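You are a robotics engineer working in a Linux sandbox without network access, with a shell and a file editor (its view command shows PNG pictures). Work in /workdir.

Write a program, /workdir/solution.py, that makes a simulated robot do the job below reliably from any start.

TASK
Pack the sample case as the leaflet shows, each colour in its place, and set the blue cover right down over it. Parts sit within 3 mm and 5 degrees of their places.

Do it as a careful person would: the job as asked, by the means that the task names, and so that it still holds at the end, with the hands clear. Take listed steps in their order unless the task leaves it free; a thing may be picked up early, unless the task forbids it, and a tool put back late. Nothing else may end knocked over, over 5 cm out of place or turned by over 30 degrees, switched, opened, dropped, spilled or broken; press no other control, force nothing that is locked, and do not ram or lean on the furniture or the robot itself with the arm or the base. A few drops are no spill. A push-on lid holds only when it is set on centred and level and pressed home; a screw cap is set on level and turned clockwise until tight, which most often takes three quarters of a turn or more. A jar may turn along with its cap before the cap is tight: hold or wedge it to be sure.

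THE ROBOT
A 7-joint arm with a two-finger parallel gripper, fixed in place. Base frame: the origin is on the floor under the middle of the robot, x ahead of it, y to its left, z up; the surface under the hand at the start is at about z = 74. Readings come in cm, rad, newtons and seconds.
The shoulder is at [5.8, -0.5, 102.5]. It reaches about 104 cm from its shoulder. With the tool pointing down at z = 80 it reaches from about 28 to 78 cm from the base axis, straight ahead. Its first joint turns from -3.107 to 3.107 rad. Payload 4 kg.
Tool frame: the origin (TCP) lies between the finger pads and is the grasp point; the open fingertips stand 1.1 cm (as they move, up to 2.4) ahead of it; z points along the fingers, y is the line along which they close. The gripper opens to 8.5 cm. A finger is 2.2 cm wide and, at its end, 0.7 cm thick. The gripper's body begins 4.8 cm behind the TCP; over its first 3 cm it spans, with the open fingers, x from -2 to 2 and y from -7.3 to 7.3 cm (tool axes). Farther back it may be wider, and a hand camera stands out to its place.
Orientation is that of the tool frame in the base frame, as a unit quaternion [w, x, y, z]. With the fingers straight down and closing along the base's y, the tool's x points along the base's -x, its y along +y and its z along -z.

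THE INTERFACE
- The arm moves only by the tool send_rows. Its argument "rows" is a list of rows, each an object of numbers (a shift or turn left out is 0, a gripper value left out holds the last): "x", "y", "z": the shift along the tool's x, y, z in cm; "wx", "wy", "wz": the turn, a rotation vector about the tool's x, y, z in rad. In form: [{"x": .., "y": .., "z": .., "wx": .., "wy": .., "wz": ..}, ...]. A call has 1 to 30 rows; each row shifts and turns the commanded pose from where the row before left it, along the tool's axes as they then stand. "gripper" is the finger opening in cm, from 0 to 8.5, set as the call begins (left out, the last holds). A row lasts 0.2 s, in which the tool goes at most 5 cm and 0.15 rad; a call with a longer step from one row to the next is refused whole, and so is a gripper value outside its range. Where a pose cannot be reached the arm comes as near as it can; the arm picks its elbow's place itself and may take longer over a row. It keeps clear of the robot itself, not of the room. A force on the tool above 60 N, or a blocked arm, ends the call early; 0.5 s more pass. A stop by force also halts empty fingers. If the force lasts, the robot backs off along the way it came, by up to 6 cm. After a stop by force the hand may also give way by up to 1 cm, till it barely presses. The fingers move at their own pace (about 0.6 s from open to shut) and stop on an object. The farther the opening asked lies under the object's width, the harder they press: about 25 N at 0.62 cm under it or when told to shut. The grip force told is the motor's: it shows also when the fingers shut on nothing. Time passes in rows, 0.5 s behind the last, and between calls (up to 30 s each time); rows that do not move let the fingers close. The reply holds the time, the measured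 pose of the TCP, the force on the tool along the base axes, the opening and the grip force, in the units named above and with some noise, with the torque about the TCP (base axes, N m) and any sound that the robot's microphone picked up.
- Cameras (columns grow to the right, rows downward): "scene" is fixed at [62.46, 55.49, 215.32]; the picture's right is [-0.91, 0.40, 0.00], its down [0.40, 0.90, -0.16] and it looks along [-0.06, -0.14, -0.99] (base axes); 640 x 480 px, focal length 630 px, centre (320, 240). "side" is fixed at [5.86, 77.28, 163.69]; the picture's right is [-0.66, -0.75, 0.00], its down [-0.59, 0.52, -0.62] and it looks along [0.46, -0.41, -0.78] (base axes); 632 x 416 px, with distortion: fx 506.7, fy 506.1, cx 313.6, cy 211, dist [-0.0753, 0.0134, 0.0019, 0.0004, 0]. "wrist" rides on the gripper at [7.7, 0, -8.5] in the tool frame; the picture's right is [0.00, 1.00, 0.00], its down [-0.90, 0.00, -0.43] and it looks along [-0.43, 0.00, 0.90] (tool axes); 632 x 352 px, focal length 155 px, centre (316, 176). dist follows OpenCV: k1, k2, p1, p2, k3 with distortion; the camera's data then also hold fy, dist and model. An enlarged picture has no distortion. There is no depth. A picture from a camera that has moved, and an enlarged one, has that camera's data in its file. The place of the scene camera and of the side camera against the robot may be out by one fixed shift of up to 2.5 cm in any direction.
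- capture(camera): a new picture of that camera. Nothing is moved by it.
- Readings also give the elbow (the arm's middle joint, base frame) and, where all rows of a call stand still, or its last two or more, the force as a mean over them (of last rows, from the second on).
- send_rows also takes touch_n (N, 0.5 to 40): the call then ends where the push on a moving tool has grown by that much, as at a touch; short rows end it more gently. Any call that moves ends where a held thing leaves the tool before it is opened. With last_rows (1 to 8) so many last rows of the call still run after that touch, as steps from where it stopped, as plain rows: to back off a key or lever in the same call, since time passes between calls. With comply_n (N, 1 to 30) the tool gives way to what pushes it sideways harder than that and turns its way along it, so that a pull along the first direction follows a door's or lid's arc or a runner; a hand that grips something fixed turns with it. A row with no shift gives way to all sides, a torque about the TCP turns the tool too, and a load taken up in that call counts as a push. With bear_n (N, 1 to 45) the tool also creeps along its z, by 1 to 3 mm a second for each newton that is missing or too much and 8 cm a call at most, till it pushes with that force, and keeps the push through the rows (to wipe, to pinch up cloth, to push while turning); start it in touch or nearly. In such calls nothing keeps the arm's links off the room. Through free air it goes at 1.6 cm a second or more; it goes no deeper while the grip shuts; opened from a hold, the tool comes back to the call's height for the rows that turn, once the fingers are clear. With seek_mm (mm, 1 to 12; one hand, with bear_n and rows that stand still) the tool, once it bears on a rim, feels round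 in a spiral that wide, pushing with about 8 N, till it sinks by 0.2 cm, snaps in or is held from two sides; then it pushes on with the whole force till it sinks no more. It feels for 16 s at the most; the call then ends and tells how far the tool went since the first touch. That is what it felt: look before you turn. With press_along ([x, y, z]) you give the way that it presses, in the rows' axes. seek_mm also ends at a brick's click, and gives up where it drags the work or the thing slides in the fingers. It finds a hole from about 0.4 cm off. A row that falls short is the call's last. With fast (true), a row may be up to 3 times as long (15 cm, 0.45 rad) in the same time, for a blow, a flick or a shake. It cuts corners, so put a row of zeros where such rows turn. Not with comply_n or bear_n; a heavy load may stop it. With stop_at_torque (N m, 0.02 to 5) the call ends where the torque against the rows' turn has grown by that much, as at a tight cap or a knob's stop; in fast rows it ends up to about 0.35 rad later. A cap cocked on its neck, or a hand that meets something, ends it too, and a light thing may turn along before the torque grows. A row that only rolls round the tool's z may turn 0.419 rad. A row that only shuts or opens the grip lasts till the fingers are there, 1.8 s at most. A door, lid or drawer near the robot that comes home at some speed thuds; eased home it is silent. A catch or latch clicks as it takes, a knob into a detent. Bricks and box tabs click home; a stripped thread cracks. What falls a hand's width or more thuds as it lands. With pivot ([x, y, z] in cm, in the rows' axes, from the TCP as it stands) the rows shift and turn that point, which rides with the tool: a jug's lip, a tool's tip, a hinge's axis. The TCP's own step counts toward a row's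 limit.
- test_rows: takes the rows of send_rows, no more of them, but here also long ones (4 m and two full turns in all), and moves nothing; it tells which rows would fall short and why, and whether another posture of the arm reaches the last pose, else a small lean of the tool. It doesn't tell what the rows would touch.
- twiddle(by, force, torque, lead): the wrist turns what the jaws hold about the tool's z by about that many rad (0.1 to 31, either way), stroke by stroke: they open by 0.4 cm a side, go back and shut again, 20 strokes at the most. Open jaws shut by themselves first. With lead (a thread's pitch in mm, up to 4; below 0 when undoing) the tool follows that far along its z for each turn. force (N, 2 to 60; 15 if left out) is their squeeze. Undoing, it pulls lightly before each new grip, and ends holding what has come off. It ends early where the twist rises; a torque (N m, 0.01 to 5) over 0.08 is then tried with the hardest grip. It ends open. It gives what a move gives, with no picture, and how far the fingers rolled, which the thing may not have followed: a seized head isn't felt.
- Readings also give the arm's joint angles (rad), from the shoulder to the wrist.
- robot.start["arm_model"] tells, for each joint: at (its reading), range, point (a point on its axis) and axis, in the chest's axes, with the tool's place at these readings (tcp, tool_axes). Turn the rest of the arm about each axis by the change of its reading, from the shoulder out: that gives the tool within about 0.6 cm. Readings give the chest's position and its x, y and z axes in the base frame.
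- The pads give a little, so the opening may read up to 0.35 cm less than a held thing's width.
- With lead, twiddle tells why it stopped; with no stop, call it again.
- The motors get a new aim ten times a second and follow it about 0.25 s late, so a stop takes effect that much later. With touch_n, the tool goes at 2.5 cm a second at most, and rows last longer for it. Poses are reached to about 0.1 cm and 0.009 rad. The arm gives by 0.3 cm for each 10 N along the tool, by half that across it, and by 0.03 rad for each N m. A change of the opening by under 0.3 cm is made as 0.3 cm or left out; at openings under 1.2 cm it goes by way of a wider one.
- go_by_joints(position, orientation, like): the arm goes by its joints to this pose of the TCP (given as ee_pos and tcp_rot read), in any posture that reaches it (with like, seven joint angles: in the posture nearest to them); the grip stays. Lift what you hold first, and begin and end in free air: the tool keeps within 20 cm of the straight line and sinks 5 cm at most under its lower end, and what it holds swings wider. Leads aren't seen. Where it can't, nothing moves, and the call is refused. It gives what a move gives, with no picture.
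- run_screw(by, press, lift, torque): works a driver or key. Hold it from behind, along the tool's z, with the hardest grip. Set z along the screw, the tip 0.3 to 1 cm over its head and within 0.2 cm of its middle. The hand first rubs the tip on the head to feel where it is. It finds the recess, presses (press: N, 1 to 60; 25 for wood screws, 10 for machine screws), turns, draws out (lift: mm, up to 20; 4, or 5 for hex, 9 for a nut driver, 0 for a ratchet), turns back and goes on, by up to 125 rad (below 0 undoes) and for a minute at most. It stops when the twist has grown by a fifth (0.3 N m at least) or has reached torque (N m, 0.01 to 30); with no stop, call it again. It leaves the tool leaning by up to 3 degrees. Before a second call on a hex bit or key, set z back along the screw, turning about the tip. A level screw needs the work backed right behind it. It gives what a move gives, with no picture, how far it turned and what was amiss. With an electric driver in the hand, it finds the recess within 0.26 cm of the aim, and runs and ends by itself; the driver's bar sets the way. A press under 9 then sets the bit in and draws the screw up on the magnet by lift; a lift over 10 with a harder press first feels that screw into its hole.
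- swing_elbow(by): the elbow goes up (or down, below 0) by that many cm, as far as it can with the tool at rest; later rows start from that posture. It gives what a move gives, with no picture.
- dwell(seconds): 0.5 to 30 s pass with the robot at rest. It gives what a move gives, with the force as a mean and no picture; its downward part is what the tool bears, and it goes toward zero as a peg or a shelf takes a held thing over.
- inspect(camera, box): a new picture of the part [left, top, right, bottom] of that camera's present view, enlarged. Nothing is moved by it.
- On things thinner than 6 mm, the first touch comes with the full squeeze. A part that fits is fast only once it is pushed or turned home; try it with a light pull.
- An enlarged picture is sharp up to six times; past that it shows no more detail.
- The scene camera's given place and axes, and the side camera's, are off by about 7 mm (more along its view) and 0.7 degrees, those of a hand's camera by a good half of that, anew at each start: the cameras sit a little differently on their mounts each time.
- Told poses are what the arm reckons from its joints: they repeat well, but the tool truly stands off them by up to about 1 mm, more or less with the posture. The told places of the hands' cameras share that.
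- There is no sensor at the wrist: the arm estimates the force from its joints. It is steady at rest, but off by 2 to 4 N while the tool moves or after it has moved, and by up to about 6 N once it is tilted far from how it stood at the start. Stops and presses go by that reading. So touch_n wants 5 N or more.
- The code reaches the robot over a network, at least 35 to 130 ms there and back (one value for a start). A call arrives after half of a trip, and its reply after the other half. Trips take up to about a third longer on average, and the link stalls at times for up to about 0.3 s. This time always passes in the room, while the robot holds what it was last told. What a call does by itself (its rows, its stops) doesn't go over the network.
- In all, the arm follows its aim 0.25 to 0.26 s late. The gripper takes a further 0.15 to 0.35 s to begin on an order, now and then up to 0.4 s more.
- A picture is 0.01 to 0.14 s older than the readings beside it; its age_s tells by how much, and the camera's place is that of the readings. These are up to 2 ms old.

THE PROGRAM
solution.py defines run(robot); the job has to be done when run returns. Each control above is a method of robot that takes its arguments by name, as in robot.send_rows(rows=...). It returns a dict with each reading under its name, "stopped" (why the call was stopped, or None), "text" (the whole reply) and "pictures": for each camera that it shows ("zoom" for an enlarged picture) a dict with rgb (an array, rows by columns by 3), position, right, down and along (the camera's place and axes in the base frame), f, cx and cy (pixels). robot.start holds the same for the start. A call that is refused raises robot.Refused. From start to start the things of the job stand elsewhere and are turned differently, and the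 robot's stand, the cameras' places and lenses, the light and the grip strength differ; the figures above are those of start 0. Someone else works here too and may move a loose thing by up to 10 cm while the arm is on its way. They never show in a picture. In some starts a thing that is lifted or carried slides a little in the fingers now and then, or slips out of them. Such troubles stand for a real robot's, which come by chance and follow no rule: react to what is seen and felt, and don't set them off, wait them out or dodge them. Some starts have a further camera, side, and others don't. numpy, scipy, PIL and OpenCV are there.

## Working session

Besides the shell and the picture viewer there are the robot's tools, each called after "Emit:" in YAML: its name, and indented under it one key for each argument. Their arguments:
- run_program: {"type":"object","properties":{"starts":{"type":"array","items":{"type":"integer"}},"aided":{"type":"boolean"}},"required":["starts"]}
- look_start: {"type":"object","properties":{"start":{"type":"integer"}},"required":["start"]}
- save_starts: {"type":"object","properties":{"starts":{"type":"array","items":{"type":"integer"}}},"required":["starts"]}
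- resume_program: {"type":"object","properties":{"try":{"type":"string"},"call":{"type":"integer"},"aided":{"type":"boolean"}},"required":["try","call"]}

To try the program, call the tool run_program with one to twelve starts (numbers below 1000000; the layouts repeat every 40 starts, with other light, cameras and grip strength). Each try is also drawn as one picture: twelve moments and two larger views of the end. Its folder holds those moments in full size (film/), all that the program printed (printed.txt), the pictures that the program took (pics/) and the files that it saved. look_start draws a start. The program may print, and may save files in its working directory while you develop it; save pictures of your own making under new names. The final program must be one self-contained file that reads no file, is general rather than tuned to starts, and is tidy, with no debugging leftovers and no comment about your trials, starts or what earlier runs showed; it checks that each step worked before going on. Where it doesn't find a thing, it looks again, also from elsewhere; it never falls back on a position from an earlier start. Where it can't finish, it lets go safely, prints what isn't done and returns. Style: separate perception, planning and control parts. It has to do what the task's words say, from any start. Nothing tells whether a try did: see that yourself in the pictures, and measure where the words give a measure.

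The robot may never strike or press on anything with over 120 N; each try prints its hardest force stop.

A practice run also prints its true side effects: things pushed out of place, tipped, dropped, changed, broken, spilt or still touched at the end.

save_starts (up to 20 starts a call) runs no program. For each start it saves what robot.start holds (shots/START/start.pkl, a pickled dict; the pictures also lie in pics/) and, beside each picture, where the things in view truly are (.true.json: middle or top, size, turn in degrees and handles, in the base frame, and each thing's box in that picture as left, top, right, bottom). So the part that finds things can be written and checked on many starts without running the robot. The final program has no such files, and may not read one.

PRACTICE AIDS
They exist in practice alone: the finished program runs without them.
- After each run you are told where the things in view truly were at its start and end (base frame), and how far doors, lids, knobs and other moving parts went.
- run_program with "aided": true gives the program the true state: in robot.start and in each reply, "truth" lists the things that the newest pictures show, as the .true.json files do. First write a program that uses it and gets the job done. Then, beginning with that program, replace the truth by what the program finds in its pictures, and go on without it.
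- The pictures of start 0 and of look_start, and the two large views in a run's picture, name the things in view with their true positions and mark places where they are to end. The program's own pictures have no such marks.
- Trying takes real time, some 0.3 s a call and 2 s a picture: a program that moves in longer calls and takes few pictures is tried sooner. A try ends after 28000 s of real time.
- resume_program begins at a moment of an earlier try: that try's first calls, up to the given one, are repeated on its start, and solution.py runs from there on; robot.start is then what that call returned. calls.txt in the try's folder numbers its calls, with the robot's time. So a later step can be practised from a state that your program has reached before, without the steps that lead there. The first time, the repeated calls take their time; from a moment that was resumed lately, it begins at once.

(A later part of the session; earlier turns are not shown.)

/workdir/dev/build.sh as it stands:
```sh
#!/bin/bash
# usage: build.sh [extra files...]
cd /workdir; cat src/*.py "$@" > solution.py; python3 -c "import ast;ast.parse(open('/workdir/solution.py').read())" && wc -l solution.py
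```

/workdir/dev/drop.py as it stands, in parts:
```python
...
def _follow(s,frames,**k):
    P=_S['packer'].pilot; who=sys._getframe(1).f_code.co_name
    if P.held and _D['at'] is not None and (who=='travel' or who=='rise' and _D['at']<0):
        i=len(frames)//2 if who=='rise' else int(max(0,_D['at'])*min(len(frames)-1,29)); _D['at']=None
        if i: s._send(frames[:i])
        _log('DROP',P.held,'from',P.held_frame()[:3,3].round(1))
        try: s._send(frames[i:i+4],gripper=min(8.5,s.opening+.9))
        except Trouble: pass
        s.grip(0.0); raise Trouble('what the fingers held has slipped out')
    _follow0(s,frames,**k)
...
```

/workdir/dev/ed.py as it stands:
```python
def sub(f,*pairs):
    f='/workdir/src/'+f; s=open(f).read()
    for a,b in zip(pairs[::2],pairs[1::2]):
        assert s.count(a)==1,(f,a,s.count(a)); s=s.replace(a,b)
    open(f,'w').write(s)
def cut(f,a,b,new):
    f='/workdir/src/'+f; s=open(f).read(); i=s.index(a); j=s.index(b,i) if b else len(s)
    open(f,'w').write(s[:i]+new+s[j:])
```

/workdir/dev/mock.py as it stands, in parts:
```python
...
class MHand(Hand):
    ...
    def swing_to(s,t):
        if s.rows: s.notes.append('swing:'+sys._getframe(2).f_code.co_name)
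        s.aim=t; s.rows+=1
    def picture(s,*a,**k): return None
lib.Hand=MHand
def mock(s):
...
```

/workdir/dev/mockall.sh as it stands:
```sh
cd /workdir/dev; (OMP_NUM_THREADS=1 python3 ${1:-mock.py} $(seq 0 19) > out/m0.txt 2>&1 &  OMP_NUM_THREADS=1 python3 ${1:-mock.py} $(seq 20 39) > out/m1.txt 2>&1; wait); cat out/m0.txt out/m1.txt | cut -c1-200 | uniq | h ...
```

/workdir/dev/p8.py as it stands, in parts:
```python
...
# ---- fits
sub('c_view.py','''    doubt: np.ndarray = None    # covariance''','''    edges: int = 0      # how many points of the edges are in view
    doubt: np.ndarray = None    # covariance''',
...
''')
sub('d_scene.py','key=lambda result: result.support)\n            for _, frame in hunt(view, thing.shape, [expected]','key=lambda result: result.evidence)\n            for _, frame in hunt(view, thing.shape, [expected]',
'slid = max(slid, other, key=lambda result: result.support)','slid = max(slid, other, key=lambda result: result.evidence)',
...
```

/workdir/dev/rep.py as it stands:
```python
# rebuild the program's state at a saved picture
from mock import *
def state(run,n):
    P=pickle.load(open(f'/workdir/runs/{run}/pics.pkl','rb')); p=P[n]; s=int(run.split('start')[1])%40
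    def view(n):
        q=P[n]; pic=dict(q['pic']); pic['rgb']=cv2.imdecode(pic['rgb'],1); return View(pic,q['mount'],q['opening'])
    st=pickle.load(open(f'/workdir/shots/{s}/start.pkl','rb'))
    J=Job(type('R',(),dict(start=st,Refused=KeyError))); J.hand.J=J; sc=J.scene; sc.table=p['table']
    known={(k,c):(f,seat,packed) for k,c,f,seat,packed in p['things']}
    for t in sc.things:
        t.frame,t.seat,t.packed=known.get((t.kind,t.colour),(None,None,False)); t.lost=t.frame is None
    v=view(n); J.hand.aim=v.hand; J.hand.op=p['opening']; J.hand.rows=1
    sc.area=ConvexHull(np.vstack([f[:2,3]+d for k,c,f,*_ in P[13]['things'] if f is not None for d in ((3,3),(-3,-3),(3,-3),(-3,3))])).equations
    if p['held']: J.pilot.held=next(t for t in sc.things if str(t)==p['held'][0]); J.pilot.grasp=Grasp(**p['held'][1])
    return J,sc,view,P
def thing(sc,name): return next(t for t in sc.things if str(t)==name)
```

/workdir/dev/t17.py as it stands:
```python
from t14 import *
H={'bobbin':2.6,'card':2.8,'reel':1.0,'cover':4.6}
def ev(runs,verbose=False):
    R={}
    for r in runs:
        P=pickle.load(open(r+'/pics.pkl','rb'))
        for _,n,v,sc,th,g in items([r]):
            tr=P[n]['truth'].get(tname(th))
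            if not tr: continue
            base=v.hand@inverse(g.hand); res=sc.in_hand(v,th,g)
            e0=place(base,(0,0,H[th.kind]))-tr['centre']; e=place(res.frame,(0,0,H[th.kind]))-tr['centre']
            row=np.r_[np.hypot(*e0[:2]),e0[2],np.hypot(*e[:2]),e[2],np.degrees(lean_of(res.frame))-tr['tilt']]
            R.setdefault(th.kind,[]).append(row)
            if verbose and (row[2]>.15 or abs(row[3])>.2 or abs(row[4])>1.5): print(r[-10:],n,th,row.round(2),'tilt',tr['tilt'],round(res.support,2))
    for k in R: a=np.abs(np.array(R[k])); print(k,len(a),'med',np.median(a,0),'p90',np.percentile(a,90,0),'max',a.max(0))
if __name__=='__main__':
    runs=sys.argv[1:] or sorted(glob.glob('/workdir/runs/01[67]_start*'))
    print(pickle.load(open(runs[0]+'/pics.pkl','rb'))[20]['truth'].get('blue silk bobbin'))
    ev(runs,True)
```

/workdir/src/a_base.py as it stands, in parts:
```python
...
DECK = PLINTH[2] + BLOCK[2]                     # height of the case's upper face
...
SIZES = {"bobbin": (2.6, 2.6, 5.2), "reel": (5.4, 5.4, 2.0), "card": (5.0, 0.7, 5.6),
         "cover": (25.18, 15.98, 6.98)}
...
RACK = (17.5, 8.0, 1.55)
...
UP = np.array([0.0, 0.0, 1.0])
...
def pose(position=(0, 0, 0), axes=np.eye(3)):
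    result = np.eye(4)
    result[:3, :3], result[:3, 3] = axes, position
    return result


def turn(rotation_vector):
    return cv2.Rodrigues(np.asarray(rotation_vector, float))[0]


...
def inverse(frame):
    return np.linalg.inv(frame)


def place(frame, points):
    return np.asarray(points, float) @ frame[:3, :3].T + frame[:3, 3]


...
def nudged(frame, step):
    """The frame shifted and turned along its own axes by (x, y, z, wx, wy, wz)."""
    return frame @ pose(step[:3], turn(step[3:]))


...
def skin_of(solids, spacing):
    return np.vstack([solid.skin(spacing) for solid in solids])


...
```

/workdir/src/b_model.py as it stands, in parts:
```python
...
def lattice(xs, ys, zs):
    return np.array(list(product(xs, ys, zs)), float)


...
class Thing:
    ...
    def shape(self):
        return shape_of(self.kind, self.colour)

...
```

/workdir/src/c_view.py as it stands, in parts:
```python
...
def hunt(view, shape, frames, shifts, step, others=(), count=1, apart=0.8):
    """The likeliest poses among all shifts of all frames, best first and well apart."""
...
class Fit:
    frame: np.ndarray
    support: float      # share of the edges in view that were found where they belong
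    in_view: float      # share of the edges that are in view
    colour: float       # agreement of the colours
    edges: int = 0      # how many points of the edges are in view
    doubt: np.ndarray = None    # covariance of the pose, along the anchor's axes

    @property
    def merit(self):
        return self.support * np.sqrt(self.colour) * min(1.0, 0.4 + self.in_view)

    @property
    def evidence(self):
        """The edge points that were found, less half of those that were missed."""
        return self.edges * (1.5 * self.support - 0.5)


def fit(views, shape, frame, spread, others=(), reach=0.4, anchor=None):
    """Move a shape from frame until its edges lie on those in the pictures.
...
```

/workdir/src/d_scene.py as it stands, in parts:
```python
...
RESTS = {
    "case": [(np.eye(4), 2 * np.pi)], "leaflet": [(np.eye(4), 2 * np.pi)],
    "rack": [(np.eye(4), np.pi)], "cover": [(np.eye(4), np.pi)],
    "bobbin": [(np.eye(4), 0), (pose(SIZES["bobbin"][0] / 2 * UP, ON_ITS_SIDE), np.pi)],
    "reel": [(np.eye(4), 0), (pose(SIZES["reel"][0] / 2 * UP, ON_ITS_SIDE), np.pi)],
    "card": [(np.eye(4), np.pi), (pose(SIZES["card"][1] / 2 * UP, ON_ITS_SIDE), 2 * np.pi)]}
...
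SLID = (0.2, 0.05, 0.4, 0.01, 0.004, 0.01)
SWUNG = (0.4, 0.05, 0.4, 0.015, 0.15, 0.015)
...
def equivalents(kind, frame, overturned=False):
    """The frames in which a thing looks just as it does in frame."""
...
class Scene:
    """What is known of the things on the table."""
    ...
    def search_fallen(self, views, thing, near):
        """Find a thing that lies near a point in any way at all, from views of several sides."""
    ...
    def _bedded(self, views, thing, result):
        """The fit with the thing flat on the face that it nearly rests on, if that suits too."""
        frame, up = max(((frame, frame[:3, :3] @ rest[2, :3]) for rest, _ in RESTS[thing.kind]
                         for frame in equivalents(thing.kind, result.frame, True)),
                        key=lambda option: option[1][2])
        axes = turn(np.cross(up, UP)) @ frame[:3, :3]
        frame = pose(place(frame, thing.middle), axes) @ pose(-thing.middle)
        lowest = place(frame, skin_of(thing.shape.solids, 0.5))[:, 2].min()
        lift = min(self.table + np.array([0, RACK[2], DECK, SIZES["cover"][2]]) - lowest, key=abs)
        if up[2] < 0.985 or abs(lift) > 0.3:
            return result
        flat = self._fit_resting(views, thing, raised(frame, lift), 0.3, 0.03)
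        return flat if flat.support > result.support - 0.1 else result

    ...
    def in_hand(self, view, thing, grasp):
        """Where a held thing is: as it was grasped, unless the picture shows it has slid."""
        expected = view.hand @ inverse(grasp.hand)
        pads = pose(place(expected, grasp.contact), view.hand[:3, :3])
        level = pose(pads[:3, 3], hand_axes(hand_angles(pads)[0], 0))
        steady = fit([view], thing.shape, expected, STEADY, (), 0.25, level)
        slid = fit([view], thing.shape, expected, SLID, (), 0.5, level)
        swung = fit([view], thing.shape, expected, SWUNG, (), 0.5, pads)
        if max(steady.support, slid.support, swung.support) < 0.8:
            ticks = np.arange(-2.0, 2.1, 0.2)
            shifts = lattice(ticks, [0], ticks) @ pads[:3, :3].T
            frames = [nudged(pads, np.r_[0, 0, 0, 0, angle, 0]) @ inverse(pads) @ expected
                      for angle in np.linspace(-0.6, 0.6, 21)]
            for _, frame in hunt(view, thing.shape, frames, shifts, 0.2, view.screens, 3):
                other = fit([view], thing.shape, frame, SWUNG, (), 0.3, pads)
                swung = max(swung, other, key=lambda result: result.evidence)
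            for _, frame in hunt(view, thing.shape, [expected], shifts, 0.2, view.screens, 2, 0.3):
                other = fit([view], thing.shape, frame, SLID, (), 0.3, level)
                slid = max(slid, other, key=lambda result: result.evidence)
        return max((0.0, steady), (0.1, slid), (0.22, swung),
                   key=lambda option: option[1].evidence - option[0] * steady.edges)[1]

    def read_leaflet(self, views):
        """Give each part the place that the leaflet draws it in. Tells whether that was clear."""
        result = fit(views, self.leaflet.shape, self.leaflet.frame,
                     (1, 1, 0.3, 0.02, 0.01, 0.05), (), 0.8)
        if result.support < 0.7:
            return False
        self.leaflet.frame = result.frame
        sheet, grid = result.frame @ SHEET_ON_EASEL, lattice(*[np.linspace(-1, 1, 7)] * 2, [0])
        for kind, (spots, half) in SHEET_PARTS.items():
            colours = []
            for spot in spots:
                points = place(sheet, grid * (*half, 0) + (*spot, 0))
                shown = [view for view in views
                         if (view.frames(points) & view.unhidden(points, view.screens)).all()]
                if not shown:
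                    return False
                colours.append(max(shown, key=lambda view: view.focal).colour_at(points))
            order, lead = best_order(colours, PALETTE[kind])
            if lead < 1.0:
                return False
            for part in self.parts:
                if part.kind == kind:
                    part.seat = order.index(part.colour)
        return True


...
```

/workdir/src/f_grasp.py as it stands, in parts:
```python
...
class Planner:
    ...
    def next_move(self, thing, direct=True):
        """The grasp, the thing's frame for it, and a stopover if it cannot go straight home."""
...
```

```bash
cd /workdir/dev && cat > p9.py <<'E'
from ed import *
cut('d_scene.py','        if max(steady.support, slid.support, swung.support) < 0.8:','    def read_leaflet','''        ticks = np.arange(-2.0, 2.1, 0.2)
        shifts = lattice(ticks, [0], ticks) @ pads[:3, :3].T
        if max(steady.support, slid.support, swung.support) < 0.8:
            for _, frame in hunt(view, thing.shape, [expected], shifts, 0.2, view.screens, 2, 0.3):
                other = fit([view], thing.shape, frame, SLID, (), 0.3, level)
                slid = max(slid, other, key=lambda result: result.evidence)
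        if max(steady.support, slid.support) < 0.55:
            frames = [nudged(pads, np.r_[0, 0, 0, 0, angle, 0]) @ inverse(pads) @ expected
                      for angle in np.linspace(-0.6, 0.6, 21)]
            for _, frame in hunt(view, thing.shape, frames, shifts, 0.2, view.screens, 3):
                other = fit([view], thing.shape, frame, SWUNG, (), 0.3, pads)
                swung = max(swung, other, key=lambda result: result.evidence)
        return max((0.0, steady), (0.1, slid), (0.22, swung),
                   key=lambda option: option[1].evidence - option[0] * steady.edges)[1]

''')
E
python3 p9.py; python3 t17.py /workdir/runs/01[678]_start* 2>&1 | tail -40 | cut -c1-150
```

```text
018_start6 60 green reel [ 0.18 -0.02  0.21 -0.02  0.12] tilt 0 0.88
018_start6 61 green reel [ 0.17  0.03  0.19  0.04 -0.52] tilt 1 0.88
018_start6 78 green reel [ 0.17  0.15  0.17  0.14 -0.66] tilt 1 0.95
018_start6 86 green reel [ 0.18  0.13  0.15  0.12 -0.74] tilt 1 0.98
018_start6 94 green reel [0.15 0.22 0.13 0.21 0.13] tilt 0 0.97
018_start6 102 red reel [0.21 0.   0.26 0.01 0.25] tilt 0 0.89
018_start6 103 red reel [0.18 0.05 0.23 0.05 0.66] tilt 0 0.92
018_start6 118 cover [ 0.14  0.03  0.15  0.02 -0.4 ] tilt 1 0.9
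018_start6 119 cover [0.16 0.07 0.16 0.05 0.24] tilt 0 0.99
018_start7 14 blue bobbin [ 0.88  1.93  0.53  0.   -3.09] tilt 22 0.48
018_start7 52 brown card [ 0.1  -0.16  0.21  0.15  0.09] tilt 0 0.85
018_start7 55 cream card [ 0.17  0.01  0.17  0.01 -0.76] tilt 1 0.73
018_start7 56 cream card [ 0.18 -0.01  0.23  0.14 -0.49] tilt 1 1.0
018_start7 59 teal card [ 0.1  -0.    0.18 -0.    0.12] tilt 0 0.8
018_start7 60 teal card [ 0.08  0.06  0.16  0.06 -0.61] tilt 1 0.9
018_start7 63 pink card [0.05 0.09 0.19 0.24 0.23] tilt 0 1.0
018_start7 64 pink card [0.12 0.07 0.26 0.22 0.39] tilt 0 0.74
018_start8 23 yellow bobbin [0.1  0.01 0.15 0.01 0.28] tilt 0 0.83
018_start8 27 red bobbin [ 0.11 -0.01  0.15 -0.01  0.24] tilt 0 0.79
018_start8 44 purple bobbin [   0.11    0.05    0.15    0.05 -179.89] tilt 180 0.98
018_start8 45 purple bobbin [   0.15    0.04    0.19    0.04 -179.88] tilt 180 0.99
018_start8 48 brown card [0.12 0.17 0.17 0.2  0.91] tilt 0 0.89
018_start8 52 cream card [0.12 0.03 0.19 0.03 0.28] tilt 0 0.71
018_start8 53 cream card [0.14 0.1  0.19 0.1  0.41] tilt 0 0.96
018_start8 61 pink card [0.1  0.04 0.16 0.13 0.21] tilt 0 1.0
018_start8 89 cover [ 0.11 -0.03  0.16 -0.03  0.17] tilt 0 0.94
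018_start9 20 blue bobbin [ 0.14 -0.05  0.17  0.06  0.18] tilt 0 0.83
018_start9 25 yellow bobbin [ 0.11  0.44  0.11 -0.03  1.94] tilt 0 0.84
018_start9 26 yellow bobbin [ 0.11  0.46  0.51 -0.44 -0.02] tilt 2 0.71
018_start9 31 red bobbin [0.14 0.04 0.16 0.04 0.22] tilt 0 0.93
018_start9 39 green bobbin [   0.09   -0.04    0.12   -0.05 -178.79] tilt 179 0.83
018_start9 40 green bobbin [   0.1     0.      0.12    0.   -178.72] tilt 179 0.98
018_start9 56 purple bobbin [ 0.13 -0.05  0.1  -0.04  1.62] tilt 0 0.91
018_start9 57 purple bobbin [0.17 0.01 0.19 0.02 0.39] tilt 1 0.95
018_start9 77 pink card [ 0.12  1.24  0.15  0.23 -0.8 ] tilt 1 0.91
018_start9 87 green reel [ 0.15  0.12  0.15  0.11 -0.77] tilt 1 0.86
bobbin 112 med [0.115 0.044 0.123 0.039 0.287] p90 [0.19  0.241 0.221 0.107 1.43 ] max [  0.877   2.031   0.528   0.438 179.894]
card 67 med [0.105 0.071 0.099 0.107 0.386] p90 [0.192 0.339 0.203 0.209 0.863] max [0.422 1.241 0.37  0.493 3.603]
reel 47 med [0.11  0.051 0.128 0.049 0.369] p90 [0.178 0.122 0.209 0.119 0.791] max [0.214 0.223 0.258 0.213 1.7  ]
cover 13 med [0.11  0.066 0.094 0.057 0.353] p90 [0.136 0.19  0.164 0.092 0.57 ] max [0.158 0.388 0.167 0.115 0.641]
```

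```bash
cd /workdir/dev && cat > t21.py <<'E'
from rep import *
J,sc,view,P=state('018_start6',54); th=thing(sc,'teal card'); th.lost=True
V=[view(n) for n in (52,53,54)]
print(P[54]['truth']['teal wool card'])
b=Scene._bedded
def bb(s,views,thing,result):
    frame, up = max(((frame, frame[:3, :3] @ rest[2, :3]) for rest, _ in RESTS[thing.kind] for frame in equivalents(thing.kind, result.frame, True)), key=lambda option: option[1][2])
    axes = turn(np.cross(up, UP)) @ frame[:3, :3]
    frame = pose(place(frame, thing.middle), axes) @ pose(-thing.middle)
    lowest = place(frame, skin_of(thing.shape.solids, 0.5))[:, 2].min()
    lift = min(s.table + np.array([0, RACK[2], DECK, SIZES["cover"][2]]) - lowest, key=abs)
    print(up,lowest,lift,s.table,place(result.frame,thing.middle)); r=b(s,views,thing,result); print(r is result,r.support,result.support); return r
Scene._bedded=bb
r=sc.search_fallen(V,th,np.array([50.2,20.5,77])); print(r.support,th.frame[:3],sc.case.frame[:3,3])
print(J.planner.next_move(th)[0].width,J.planner.least_room)
E
python3 t21.py
```

```text
{'name': 'teal wool card', 'centre': [50.2, 20.5, 76.9], 'size': [5.0, 0.7, 5.6], 'yaw': 23.0, 'tilt': 90, 'foot_top_z': [76.6, 77.3]}
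[ 0.007 -0.046  0.999] 76.61148000088488 0.024032905974209484 74.0355129068591 [50.114 20.419 76.962]
True 0.8926829268292683 0.8926829268292683
0.8926829268292683 [[-0.917  0.007 -0.399 51.231]
 [-0.399 -0.046  0.916 17.855]
 [-0.012  0.999  0.045 76.836]] [55.643 23.082 74.068]
5.0 -0.45
```

```bash
cd /workdir/dev && grep -n "0.55:" ../src/d_scene.py; cat > t21.py <<'E'
from rep import *
J,sc,view,P=state('018_start6',54); th=thing(sc,'teal card'); th.lost=True
V=[view(n) for n in (52,53,54)]
b=Scene._fit_resting
def bb(s,views,thing,frame,reach,slack):
    r=b(s,views,thing,frame,reach,slack); print('flat',r.support,r.edges,frame[:3],r.frame[:3],sep='\n'); return r
Scene._fit_resting=bb
b2=Scene._bedded
def bb2(s,v,t,r): print('before',r.support,r.edges); return b2(s,v,t,r)
Scene._bedded=bb2
r=sc.search_fallen(V,th,np.array([50.2,20.5,77]))
E
python3 t21.py | tail -14
```

```text
354:        if max(steady.support, slid.support) < 0.55:
before 0.8926829268292683 205
flat
0.7586206896551724
232
[[-0.917  0.    -0.399 51.232]
 [-0.399 -0.     0.917 17.852]
 [-0.     1.     0.    76.985]]
[[-0.918  0.    -0.398 51.224]
 [-0.398 -0.     0.918 17.86 ]
 [-0.     1.     0.    76.999]]
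```

```bash
cd /workdir/dev && cat > p10.py <<'E'
from ed import *
sub('d_scene.py','return flat if flat.support > result.support - 0.1 else result','return flat if flat.found > 0.88 * result.found else result')
sub('c_view.py','''    @property
    def evidence(self):
        """The edge points that were found, less half of those that were missed."""
        return self.edges * (1.5 * self.support - 0.5)
''','''    @property
    def found(self):
        return self.support * self.edges

    @property
    def evidence(self):
        """The edge points that were found, less half of those that were missed."""
        return self.found - 0.5 * (self.edges - self.found)
''')
E
python3 p10.py
python3 - <<'E'
s=open('/workdir/dev/mock.py').read()
s=s.replace("s.aim=t; s.rows+=1\n","s.aim=t; s.rows+=1; return True\n").replace("who=='travel'","who=='_sweep'")
open('/workdir/dev/mock.py','w').write(s)
s=open('/workdir/dev/drop.py').read()
s=s.replace("who=='travel'","who=='_sweep'")
open('/workdir/dev/drop.py','w').write(s)
E
bash mockall.sh
```

```text
0 1136 0 [ 3.6  6.   7.4 10.2] swing:<genexpr> 10s
1 1183 0 [3.6 7.4 7.5 8. ] swing:<genexpr> 9s
2 1158 0 [ 6.   8.   8.  10.2] swing:<genexpr> 9s
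3 1146 0 [ 3.6  6.   7.4 10.2] swing:<genexpr> 10s
4 1284 0 [4.9 7.4 7.4 8. ] swing:<genexpr> 11s
5 1253 0 [ 6.   7.4  8.  10.2] swing:<genexpr> 9s
6 1276 0 [ 4.9  7.4  7.4 10.2] swing:<genexpr> 10s
7 1358 0 [ 5.7  7.4  8.  10.2] swing:<genexpr> 12s
8 1187 0 [ 7.4  8.   8.  10.2] swing:<genexpr> 10s
9 1148 0 [ 6.   7.6  8.  10.2] swing:<genexpr> 11s
10 1312 0 [3.6 7.4 7.8 8. ] swing:<genexpr> 11s
11 1295 0 [6.  7.4 7.4 8. ] swing:<genexpr> 11s
12 1242 0 [ 6.   7.4  8.  10.2] swing:<genexpr> 10s
13 1122 0 [ 6.   7.4  8.  10.2] swing:<genexpr> 9s
14 1132 0 [ 3.6  7.4  7.8 10.2] swing:<genexpr> 10s
15 1177 0 [ 6.   7.4  7.8 10.2]  10s
16 1126 0 [ 3.6  5.5  7.5 10.2] swing:<genexpr> 9s
17 1174 0 [ 5.9  7.4  7.8 10.2] swing:<genexpr> 10s
18 1372 0 [6.  7.4 7.4 8. ] swing:<genexpr> 12s
19 1267 0 [ 6.   7.4  7.4 10.2]  11s
20 1029 0 [3.6 7.4 7.8 8. ] swing:<genexpr> 9s
21 1310 0 [ 6.   7.4  8.  10.2] swing:<genexpr> 10s
22 1234 0 [3.6 7.4 7.4 8. ] swing:<genexpr> 10s
23 1061 0 [ 3.6  7.4  8.  10.7] swing:<genexpr> 10s
24 1083 0 [ 5.   7.8  8.  10.2]  10s
25 1213 0 [3.6 7.4 7.4 8. ] swing:<genexpr> 10s
26 1130 0 [ 6.   7.4  7.8 10.2] swing:<genexpr> 9s
27 1145 0 [ 3.6  7.4  7.8 10.2] swing:<genexpr> 9s
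28 1263 0 [3.6 6.  7.4 8. ] swing:<genexpr> 12s
29 1182 0 [6.  7.4 7.8 8. ] swing:<genexpr> 10s
30 1251 0 [ 3.6  6.   7.8 10.2] swing:<genexpr> 11s
31 1121 0 [ 3.6  7.8  8.  10.2] swing:<genexpr> 9s
32 1310 0 [ 3.6  6.   7.4 10.2] swing:<genexpr> 13s
33 1157 0 [6.  7.4 7.8 8. ] swing:<genexpr> 10s
34 1073 0 [ 4.9  7.4  7.4 10.2] swing:<genexpr> 9s
35 1153 0 [ 6.   7.4  8.  10.2] swing:<genexpr> 10s
36 1354 0 [ 7.4  7.4  8.  10.2] swing:<genexpr> 12s
37 1105 0 [ 3.6  7.4  7.8 10.2]  9s
38 1247 0 [2.6 3.6 7.4 8. ] swing:<genexpr> 11s
39 1041 0 [ 3.6  7.4  8.  10.2] swing:<genexpr> 8s
```

```bash
cd /workdir/dev && sed -i "s/s.notes.append('swing:'+sys._getframe(2).f_code.co_name)/s.notes.append('swing:'+sys._getframe(4).f_code.co_name+':'+sys._getframe(5).f_code.co_name+str(s.rows))/" mock.py && python3 mock.py 0 1 2 3 4 5
```

```text
0 1136 0 [ 3.6  6.   7.4 10.2] swing:_view_from:<module>1 11s
1 1183 0 [3.6 7.4 7.5 8. ] swing:_view_from:<module>3 10s
2 1158 0 [ 6.   8.   8.  10.2] swing:_view_from:<module>1 11s
3 1146 0 [ 3.6  6.   7.4 10.2] swing:_view_from:<module>5 11s
4 1284 0 [4.9 7.4 7.4 8. ] swing:_view_from:<module>5 12s
5 1253 0 [ 6.   7.4  8.  10.2] swing:_view_from:<module>1 11s
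```

```bash
cd /workdir && sed -i 's/^_SALT=1/_SALT=2/' dev/drop.py && dev/build.sh dev/trace.py dev/drop.py
```

```text
2366 solution.py
```

Emit:
run_program:
  starts: [10,11,20,25,26,27]
  aided: true

```text
start 10: the program ran to its end; ended at 890 s after 571 calls; force stops 0; side effects: none; picture: runs/019_start10/film.png
truly, at the start (base frame, cm): sample case middle [47.5, 30.2, 76.5], turned 147.0 degrees; blue silk bobbin middle [46.4, 52.3, 76.6], turned -32.0 degrees; yellow silk bobbin middle [39.0, 69.5, 76.6], turned -99.0 degrees; red silk bobbin middle [37.3, 51.9, 76.6], turned 122.0 degrees; green silk bobbin middle [71.8, 33.3, 76.6], turned 54.0 degrees; orange silk bobbin middle [61.3, 50.4, 76.6], turned 102.0 degrees; purple silk bobbin middle [40.4, 57.7, 76.6], turned -165.0 degrees; pink wool card middle [55.7, 8.5, 77.3], turned -90.0 degrees; teal wool card middle [46.7, 8.5, 77.3], turned -90.0 degrees; cream wool card middle [60.2, 8.5, 77.3], turned -90.0 degrees; brown wool card middle [51.2, 8.5, 77.3], turned -90.0 degrees; green braid reel middle [59.1, -8.0, 75.0], turned -93.0 degrees; red braid reel middle [35.0, -11.9, 75.0], turned -90.0 degrees; case cover middle [58.4, 72.2, 78.6], turned -65.0 degrees
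truly, at the end (base frame, cm): sample case middle [47.4, 30.2, 76.5], turned 147.0 degrees; blue silk bobbin middle [52.8, 21.1, 77.8], turned 61.0 degrees; red silk bobbin middle [46.4, 25.2, 77.8], turned 35.0 degrees; green silk bobbin middle [43.3, 27.3, 77.8], turned 11.0 degrees; orange silk bobbin middle [40.1, 29.4, 77.8], turned 22.0 degrees; purple silk bobbin middle [36.9, 31.5, 77.8], turned 116.0 degrees; pink wool card middle [57.3, 30.9, 78.0], turned 147.0 degrees; teal wool card middle [56.1, 28.9, 78.0], turned -33.0 degrees; cream wool card middle [54.8, 26.9, 78.0], turned -33.0 degrees; brown wool card middle [53.4, 24.8, 78.0], turned 147.0 degrees; green braid reel middle [48.8, 32.7, 77.6], turned -95.0 degrees; red braid reel middle [42.4, 36.9, 77.6], turned 46.0 degrees; case cover middle [47.3, 30.3, 79.8], turned -33.0 degrees
Setback: what the fingers held has slipped out.
Setback: what the fingers held has slipped out.
Setback: what the fingers held has slipped out.
Setback: what the fingers held has slipped out.
Setback: what the fingers held has slipped out.
Setback: what the fingers held has slipped out.
The case is packed and covered.

start 11: the program ran to its end; ended at 781 s after 485 calls; force stops 0; side effects: none; picture: runs/019_start11/film.png
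truly, at the start (base frame, cm): sample case middle [61.3, 14.9, 76.5], turned -95.0 degrees; blue silk bobbin middle [43.2, 13.1, 76.6], turned 0.0 degrees; yellow silk bobbin middle [45.0, 54.2, 76.6], turned 10.0 degrees; red silk bobbin middle [74.7, 17.2, 76.6], turned 173.0 degrees; green silk bobbin middle [55.6, 35.3, 76.6], turned 44.0 degrees; orange silk bobbin middle [45.0, 23.1, 76.6], turned 89.0 degrees; purple silk bobbin middle [54.0, 48.6, 76.6], turned -26.0 degrees; pink wool card middle [65.7, -6.5, 77.3], turned -90.0 degrees; teal wool card middle [56.7, -6.5, 77.3], turned -90.0 degrees; cream wool card middle [70.2, -6.5, 77.3], turned -90.0 degrees; brown wool card middle [61.2, -6.5, 77.3], turned -90.0 degrees; green braid reel middle [66.0, -21.1, 75.0], turned -23.0 degrees; red braid reel middle [45.3, -1.9, 75.0], turned 163.0 degrees; case cover middle [73.4, 56.2, 78.6], turned -94.0 degrees
truly, at the end (base frame, cm): sample case middle [61.5, 14.9, 76.5], turned -95.0 degrees; blue silk bobbin middle [67.0, 24.0, 77.8], turned 12.0 degrees; yellow silk bobbin middle [66.7, 20.2, 77.8], turned 17.0 degrees; red silk bobbin middle [66.4, 16.4, 77.8], turned -124.0 degrees; green silk bobbin middle [66.0, 12.7, 77.8], turned 75.0 degrees; orange silk bobbin middle [65.7, 8.9, 77.8], turned 116.0 degrees; purple silk bobbin middle [65.4, 5.1, 77.8], turned -126.0 degrees; pink wool card middle [56.1, 23.3, 78.0], turned -95.0 degrees; teal wool card middle [58.5, 23.1, 78.0], turned -94.0 degrees; cream wool card middle [60.9, 22.8, 78.6], turned 86.0 degrees; brown wool card middle [63.3, 22.7, 78.0], turned 85.0 degrees; green braid reel middle [58.7, 14.9, 77.6], turned 47.0 degrees; red braid reel middle [58.1, 7.4, 77.6],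 turned 174.0 degrees; case cover middle [61.6, 14.9, 79.9], turned -95.0 degrees
Setback: what the fingers held has slipped out.
Setback: what the fingers held has slipped out.
Setback: what the fingers held has slipped out.
Setback: what the fingers held has slipped out.
The case is packed and covered.

start 20: the program ran to its end; ended at 1214 s after 703 calls; force stops 0; side effects: none; picture: runs/019_start20/film.png
truly, at the start (base frame, cm): sample case middle [51.2, 36.7, 76.5], turned 85.0 degrees; blue silk bobbin middle [65.0, 39.7, 76.6], turned 127.0 degrees; yellow silk bobbin middle [37.2, 51.4, 76.6], turned -174.0 degrees; red silk bobbin middle [40.6, 63.6, 76.6], turned -25.0 degrees; green silk bobbin middle [37.8, 57.4, 76.6], turned 93.0 degrees; orange silk bobbin middle [31.2, 57.7, 76.6], turned 63.0 degrees; purple silk bobbin middle [45.1, 58.4, 76.6], turned 106.0 degrees; pink wool card middle [55.8, 13.5, 77.3], turned -90.0 degrees; teal wool card middle [46.8, 13.5, 77.3], turned -90.0 degrees; cream wool card middle [60.2, 13.5, 77.3], turned -90.0 degrees; brown wool card middle [51.3, 13.5, 77.3], turned -90.0 degrees; green braid reel middle [41.6, 4.7, 75.0], turned -86.0 degrees; red braid reel middle [57.0, 1.0, 75.0], turned -141.0 degrees; case cover middle [62.0, 71.9, 78.6], turned 93.0 degrees
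truly, at the end (base frame, cm): sample case middle [51.2, 36.7, 76.5], turned 84.0 degrees; blue silk bobbin middle [45.6, 27.8, 77.8], turned 132.0 degrees; yellow silk bobbin middle [46.0, 31.5, 77.8], turned -162.0 degrees; red silk bobbin middle [46.4, 35.3, 77.8], turned -4.0 degrees; green silk bobbin middle [46.8, 39.1, 77.8], turned 95.0 degrees; orange silk bobbin middle [47.1, 42.9, 77.8], turned 77.0 degrees; purple silk bobbin middle [47.6, 46.6, 77.8], turned -174.0 degrees; pink wool card middle [56.4, 28.2, 78.0], turned -96.0 degrees; teal wool card middle [54.1, 28.4, 78.0], turned -95.0 degrees; cream wool card middle [50.7, 29.4, 79.1], turned -96.0 degrees; brown wool card middle [49.1, 28.9, 78.0], turned -96.0 degrees; green braid reel middle [54.1, 36.7, 77.6], turned -47.0 degrees; red braid reel middle [54.8, 44.2, 77.6], turned -85.0 degrees; case cover middle [51.2, 36.8, 79.8], turned 84.0 degrees; leaflet middle [88.8, 41.7, 87.3], turned -98.0 degrees
Setback: what the fingers held has slipped out.
Setback: what the fingers held has slipped out.
Setback: what the fingers held has slipped out.
Setback: what the fingers held has slipped out.
Setback: what the fingers held has slipped out.
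Setback: the cream card is out of reach.
Setback: the cream card is out of reach.
Setback: the cream card has moved.
Setback: what the fingers held has slipped out.
Setback: the brown card is out of reach.
Setback: the brown card is out of reach.
Setback: the brown card is out of reach.
Setback: the brown card is out of reach.
The case is packed and covered.

start 25: the program ran to its end; ended at 743 s after 432 calls; force stops 0; side effects: none; picture: runs/019_start25/film.png
truly, at the start (base frame, cm): sample case middle [66.9, 22.2, 76.5], turned -101.0 degrees; blue silk bobbin middle [59.7, 45.3, 76.6], turned -110.0 degrees; yellow silk bobbin middle [53.9, 41.7, 76.6], turned -6.0 degrees; red silk bobbin middle [48.1, 15.8, 76.6], turned -23.0 degrees; green silk bobbin middle [49.3, 21.8, 76.6], turned 46.0 degrees; orange silk bobbin middle [47.1, 47.8, 76.6], turned -63.0 degrees; purple silk bobbin middle [48.5, 34.3, 76.6], turned -117.0 degrees; pink wool card middle [65.7, -1.5, 77.3], turned -90.0 degrees; teal wool card middle [56.7, -1.5, 77.3], turned -90.0 degrees; cream wool card middle [70.2, -1.5, 77.3], turned -90.0 degrees; brown wool card middle [61.2, -1.5, 77.3], turned -90.0 degrees; green braid reel middle [76.3, 0.2, 75.0], turned -136.0 degrees; red braid reel middle [75.7, -15.5, 75.0], turned -101.0 degrees; case cover middle [76.9, 60.4, 78.6], turned -54.0 degrees
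truly, at the end (base frame, cm): sample case middle [67.2, 22.3, 76.5], turned -100.0 degrees; blue silk bobbin middle [73.5, 30.8, 77.8], turned -146.0 degrees; yellow silk bobbin middle [72.8, 27.0, 77.8], turned 11.0 degrees; red silk bobbin middle [72.1, 23.3, 77.8], turned -46.0 degrees; green silk bobbin middle [71.4, 19.6, 77.8], turned 81.0 degrees; orange silk bobbin middle [70.7, 15.9, 77.8], turned -42.0 degrees; purple silk bobbin middle [70.1, 12.1, 77.8], turned -96.0 degrees; pink wool card middle [62.6, 31.3, 78.0], turned 79.0 degrees; teal wool card middle [65.0, 30.8, 78.0], turned 80.0 degrees; cream wool card middle [67.4, 30.4, 78.0], turned 80.0 degrees; brown wool card middle [69.8, 29.9, 78.0], turned -100.0 degrees; green braid reel middle [64.4, 22.6, 77.6], turned -88.0 degrees; red braid reel middle [63.1, 15.1, 77.6], turned -47.0 degrees; case cover middle [67.2, 22.3, 79.8], turned -100.0 degrees
Setback: what the fingers held has slipped out.
solution.py:2301: UserWarning: Gimbal lock detected. Setting third angle to zero since it is not possible to uniquely determine all angles.
  _wrap(Planner,'stopover',lambda s,a,k,r,t:_log('STOPOVER',a[0],_gr(r),r and (r[2][:3,3],round(lean_of(r[2]),1)),f'{t:.1f}s'))
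Setback: what the fingers held has slipped out.
The case is packed and covered.

start 26: the program ran to its end; ended at 1006 s after 613 calls; force stops 0; side effects: none; picture: runs/019_start26/film.png
truly, at the start (base frame, cm): sample case middle [65.3, 32.7, 76.5], turned -97.0 degrees; blue silk bobbin middle [42.0, 41.2, 76.6], turned 170.0 degrees; yellow silk bobbin middle [53.8, 79.3, 76.6], turned 120.0 degrees; red silk bobbin middle [57.7, 52.0, 76.6], turned -179.0 degrees; green silk bobbin middle [45.9, 33.7, 76.6], turned -130.0 degrees; orange silk bobbin middle [48.4, 27.9, 76.6], turned 91.0 degrees; purple silk bobbin middle [52.3, 47.2, 76.6], turned 159.0 degrees; pink wool card middle [65.7, 8.5, 77.3], turned -90.0 degrees; teal wool card middle [56.7, 8.5, 77.3], turned -90.0 degrees; cream wool card middle [70.2, 8.5, 77.3], turned -90.0 degrees; brown wool card middle [61.2, 8.5, 77.3], turned -90.0 degrees; green braid reel middle [76.8, 14.2, 75.0], turned -76.0 degrees; red braid reel middle [47.3, 5.3, 75.0], turned 178.0 degrees; case cover middle [78.6, 63.5, 78.6], turned -123.0 degrees
truly, at the end (base frame, cm): sample case middle [65.0, 31.8, 76.5], turned -98.0 degrees; blue silk bobbin middle [71.0, 40.5, 77.8], turned 97.0 degrees; yellow silk bobbin middle [70.4, 36.8, 77.8], turned 50.0 degrees; red silk bobbin middle [69.9, 33.1, 77.8], turned -177.0 degrees; green silk bobbin middle [69.4, 29.3, 77.8], turned -103.0 degrees; orange silk bobbin middle [68.9, 25.5, 77.8], turned 129.0 degrees; purple silk bobbin middle [68.4, 21.8, 77.8], turned -180.0 degrees; pink wool card middle [60.1, 40.5, 78.0], turned -97.0 degrees; teal wool card middle [62.5, 40.1, 78.0], turned -98.0 degrees; cream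 wool card middle [64.9, 39.8, 78.0], turned -97.0 degrees; brown wool card middle [61.2, 7.8, 77.9], turned -90.0 degrees; green braid reel middle [62.2, 32.0, 77.6], turned -39.0 degrees; red braid reel middle [61.3, 24.4, 77.6], turned -160.0 degrees; case cover middle [65.0, 31.9, 79.8], turned -98.0 degrees; leaflet middle [93.8, 18.8, 87.3], turned -94.0 degrees
Setback: what the fingers held has slipped out.
solution.py:2301: UserWarning: Gimbal lock detected. Setting third angle to zero since it is not possible to uniquely determine all angles.
  _wrap(Planner,'stopover',lambda s,a,k,r,t:_log('STOPOVER',a[0],_gr(r),r and (r[2][:3,3],round(lean_of(r[2]),1)),f'{t:.1f}s'))
Setback: what the fingers held has slipped out.
Setback: the brown card cannot be set down as it is held.
Setback: the brown card cannot be set down as it is held.
Setback: the brown card would not go into its place.
Setback: what the fingers held has slipped out.
Setback: what the fingers held has slipped out.
Setback: what the fingers held has slipped out.
The case is packed and covered.

start 27: the program ran to its end; ended at 815 s after 468 calls; force stops 0; side effects: none; picture: runs/019_start27/film.png
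truly, at the start (base frame, cm): sample case middle [65.2, 30.7, 76.5], turned 80.0 degrees; blue silk bobbin middle [48.9, 50.8, 76.6], turned -83.0 degrees; yellow silk bobbin middle [47.0, 73.1, 76.6], turned -129.0 degrees; red silk bobbin middle [46.2, 33.8, 76.6], turned -35.0 degrees; green silk bobbin middle [38.9, 48.8, 76.6], turned -77.0 degrees; orange silk bobbin middle [51.2, 35.4, 76.6], turned 79.0 degrees; purple silk bobbin middle [41.6, 43.0, 76.6], turned -85.0 degrees; pink wool card middle [60.7, 8.5, 77.3], turned -90.0 degrees; teal wool card middle [51.7, 8.5, 77.3], turned -90.0 degrees; cream wool card middle [65.2, 8.5, 77.3], turned -90.0 degrees; brown wool card middle [56.2, 8.5, 77.3], turned -90.0 degrees; green braid reel middle [53.9, -4.9, 75.0], turned 47.0 degrees; red braid reel middle [49.2, 23.1, 75.0], turned -95.0 degrees; case cover middle [72.5, 66.2, 78.6], turned 169.0 degrees
truly, at the end (base frame, cm): sample case middle [65.2, 31.9, 76.5], turned 77.0 degrees; blue silk bobbin middle [58.6, 23.7, 77.8], turned -118.0 degrees; yellow silk bobbin middle [59.5, 27.4, 77.8], turned 87.0 degrees; red silk bobbin middle [60.3, 31.1, 77.8], turned -61.0 degrees; green silk bobbin middle [61.1, 34.8, 77.8], turned -77.0 degrees; orange silk bobbin middle [61.9, 38.5, 77.8], turned -136.0 degrees; purple silk bobbin middle [62.7, 42.2, 77.8], turned -64.0 degrees; pink wool card middle [60.7, 8.5, 77.3], turned -90.0 degrees; teal wool card middle [51.7, 8.5, 77.3], turned -90.0 degrees; cream wool card middle [65.2, 8.5, 77.3], turned -90.0 degrees; brown wool card middle [56.2, 8.8, 77.8], turned -90.0 degrees; green braid reel middle [53.9, -4.9, 75.0], turned 47.0 degrees; red braid reel middle [49.2, 23.1, 75.0],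 turned -95.0 degrees; case cover middle [72.5, 66.2, 78.6], turned 169.0 degrees; leaflet middle [95.0, 29.3, 87.3], turned -79.0 degrees
Setback: what the fingers held has slipped out.
Setback: what the fingers held has slipped out.
Setback: what the fingers held has slipped out.
Setback: what the fingers held has slipped out.
Setback: the brown card would not go into its place.
Setback: the brown card would not go into its place.
Setback: the brown card would not go into its place.
Setback: the brown card is not held as it should be.
Not in place: brown card, cream card, teal card, pink card, green reel, red reel, cover.
```

```bash
cd /workdir && python3 dev/sum.py runs/019_start*
```

```text
runs/019_start10  |blbo
  L69 DROP blue bobbin from [50.8 41.7 82. ] Fblbo f(0.88 lean 1.60 tilt 90 e 0.1) |blbo(-65) |yebo |rebo
  L167 DROP red bobbin from [38.6 49.7 76. ] Frebo~ f(0.84 lean 0.01 tilt 0 e 0.1) |rebo |grbo |orbo |pubo |brca |crcas |teca
  L397 DROP teal card from [54.1 21.9 81.8] Fteca f(0.91 lean 0.36 tilt 21 e 0.0) |teca(-25)e |pica
  L468 DROP pink card from [57.1 14.8 76.5] Fpica f(0.67 lean 0.01 tilt 1 e 0.0) |pica |grre |rere
  L564 DROP red reel from [46.8 23.5 81.5] Frere f(0.88 lean 0.59 tilt 147 e 0.1) |rere(-25) STRte STRbr |co STOP
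  L685 DROP cover from [59.1 64.5 82.5] Fco f(0.98 lean 0.00 tilt 0 e 0.1) |co(-35)e~ END real 771 cpu 83
runs/019_start11  |blbo |yebo |rebo
  L137 DROP red bobbin from [74.7 17.1 76. ] Frebo~ f(0.74 lean 0.01 tilt 0 e 0.1) |rebos |grbo
  L207 DROP green bobbin from [61.2 25.8 81.4] Fgrbo f(0.84 lean 1.57 tilt 90 e 0.0) |grbo(-45) |orbos |pubo
  L304 DROP purple bobbin from [53.9 48.6 75.9] Fpubo f(0.88 lean 1.57 tilt 90 e 0.0) |pubo(-45)s |brca |crca |teca
  L440 DROP teal card from [59.4 17.5 81.9] Fteca f(0.94 lean 1.58 tilt 90 e 0.0) |teca(-45) |picae |grre |rere |co(-55)~~ END real 674 cpu 68
runs/019_start20  |blbo~
  L68 DROP blue bobbin from [65.  39.7 74.9] Fblbo f(0.79 lean 0.01 tilt 0 e 0.1) |blbos |yebos |rebo
  L170 DROP red bobbin from [46.4 40.3 79.5] Frebo f(0.89 lean 1.57 tilt 90 e 0.1)~ |rebo(-60) |grbo
  L240 DROP green bobbin from [39.3 55.2 79.4] Fgrbo f(0.86 lean 1.57 tilt 90 e 0.0) |grbo STOP |grbo(-45) |orbo |pubo
  L359 DROP purple bobbin from [47.1 49.  81.9] Fpubo f(0.87 lean 1.56 tilt 90 e 0.1) |pubo STOP |pubo(-45) |brca |crca
  L481 DROP cream card from [53.5 26.4 81.9] Fcrca f- f- f(0.58 lean 1.76 tilt 20 e 1.1) |crca STOP |crca STOP
    L528 the cream card is out of reach  |crca STOP |crca STOP
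    L540 the cream card is out of reach  |crca STOP |crca(-60)
    L557 the cream card has moved  Fcrca f(0.59 lean 0.33 tilt 20 e 3.1)
    L569 GIVEUP cream card  |tecae |picae |grre |rere
  L678 DROP red reel from [59.   7.9 76.5] Frere f(0.75 lean 0.07 tilt 0 e 0.0) |rere
    L746   seated brown card False sup 0.34 view 0.40 col 0.51 [-0.033 -0.033  0.051  0.003 -0.002 -3.133] truth-err [ 0.197 -0.018  0.114] tilt 5
    Fbrca f- f-~ f- f-~ f(0.58 lean 2.60 tilt 5 e 14.0) |brca STOP |brca STOP
    L806 the brown card is out of reach  |brca STOP |brca STOP
    L818 the brown card is out of reach  |brca STOP |brca STOP
    L830 the brown card is out of reach  |brca STOP |brca STOP
    L842 the brown card is out of reach 
    L850 GIVEUP brown card  |co STOP |co(-60)~ END real 1096 cpu 273
runs/019_start25  |blbo~ |yebo |rebos |grbos |orbos |puboss |brca
  L265 DROP brown card from [61.7 -0.5 78.6] Fbrca f(0.90 lean 1.58 tilt 90 e 0.1) |brca STOP |brca(-55)e |crca~ |teca |pica |grre |rere
  L476 DROP red reel from [ 75.7 -15.4  76.1] Frere f(0.80 lean 0.02 tilt 0 e 0.1) |rere |co(-45)e~~ END real 649 cpu 63
runs/019_start26  |blbo~s |yebo(-40)
  L98 DROP yellow bobbin from [67.7 52.5 84.1] Fyebo f(0.89 lean 1.58 tilt 90 e 0.1) |yebo STOP |yebo(-45) |rebo |grbo |orbos |pubos |brca
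  L309 DROP brown card from [62.1 10.6 81.1] Fbrca f(0.99 lean 1.33 tilt 76 e 0.1)~ |brca STOP
    L347 the brown card cannot be set down as it is held 
    L350 the brown card cannot be set down as it is held  |brca(-50)ss
    L422 the brown card would not go into its place s
    L467 GIVEUP brown card  |crca
  L488 DROP cream card from [70.1  8.6 75.3] Fcrca f(0.90 lean 0.00 tilt 0 e 0.1)~ |crca |teca
  L560 DROP teal card from [62.8 32.  81.8] Fteca f(0.88 lean 0.00 tilt 1 e 0.1)~ |teca |pica |grre
  L657 DROP green reel from [76.7 14.2 75.1] Fgrre f(0.78 lean 0.02 tilt 0 e 0.1) |grre |rere |co(-55)~ END real 888 cpu 86
runs/019_start27  |blbos |yebo(-30) |rebo
  L126 DROP red bobbin from [55.7 31.6 80.4] Frebo f(0.91 lean 1.57 tilt 89 e 0.1) |rebo STOP |rebo(-45) |grbo~
  L220 DROP green bobbin from [57.  37.4 78.8] Fgrbo f(0.83 lean 0.00 tilt 0 e 0.1)~ |grbo |orbo
  L289 DROP orange bobbin from [59.5 36.9 81.4] Forbo f(0.91 lean 1.57 tilt 90 e 0.1) |orbo(-55) |pubo~ |brca
  L392 DROP brown card from [56.2  8.5 75.7] Fbrca f(0.96 lean 0.01 tilt 0 e 0.1) |brcasss
    L471 the brown card would not go into its place sss
    L513 the brown card would not go into its place  |brcasss
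    L587 the brown card would not go into its place 
    L594 the brown card is not held as it should be 
    L595 GIVEUP brown card  END real 760 cpu 69
```

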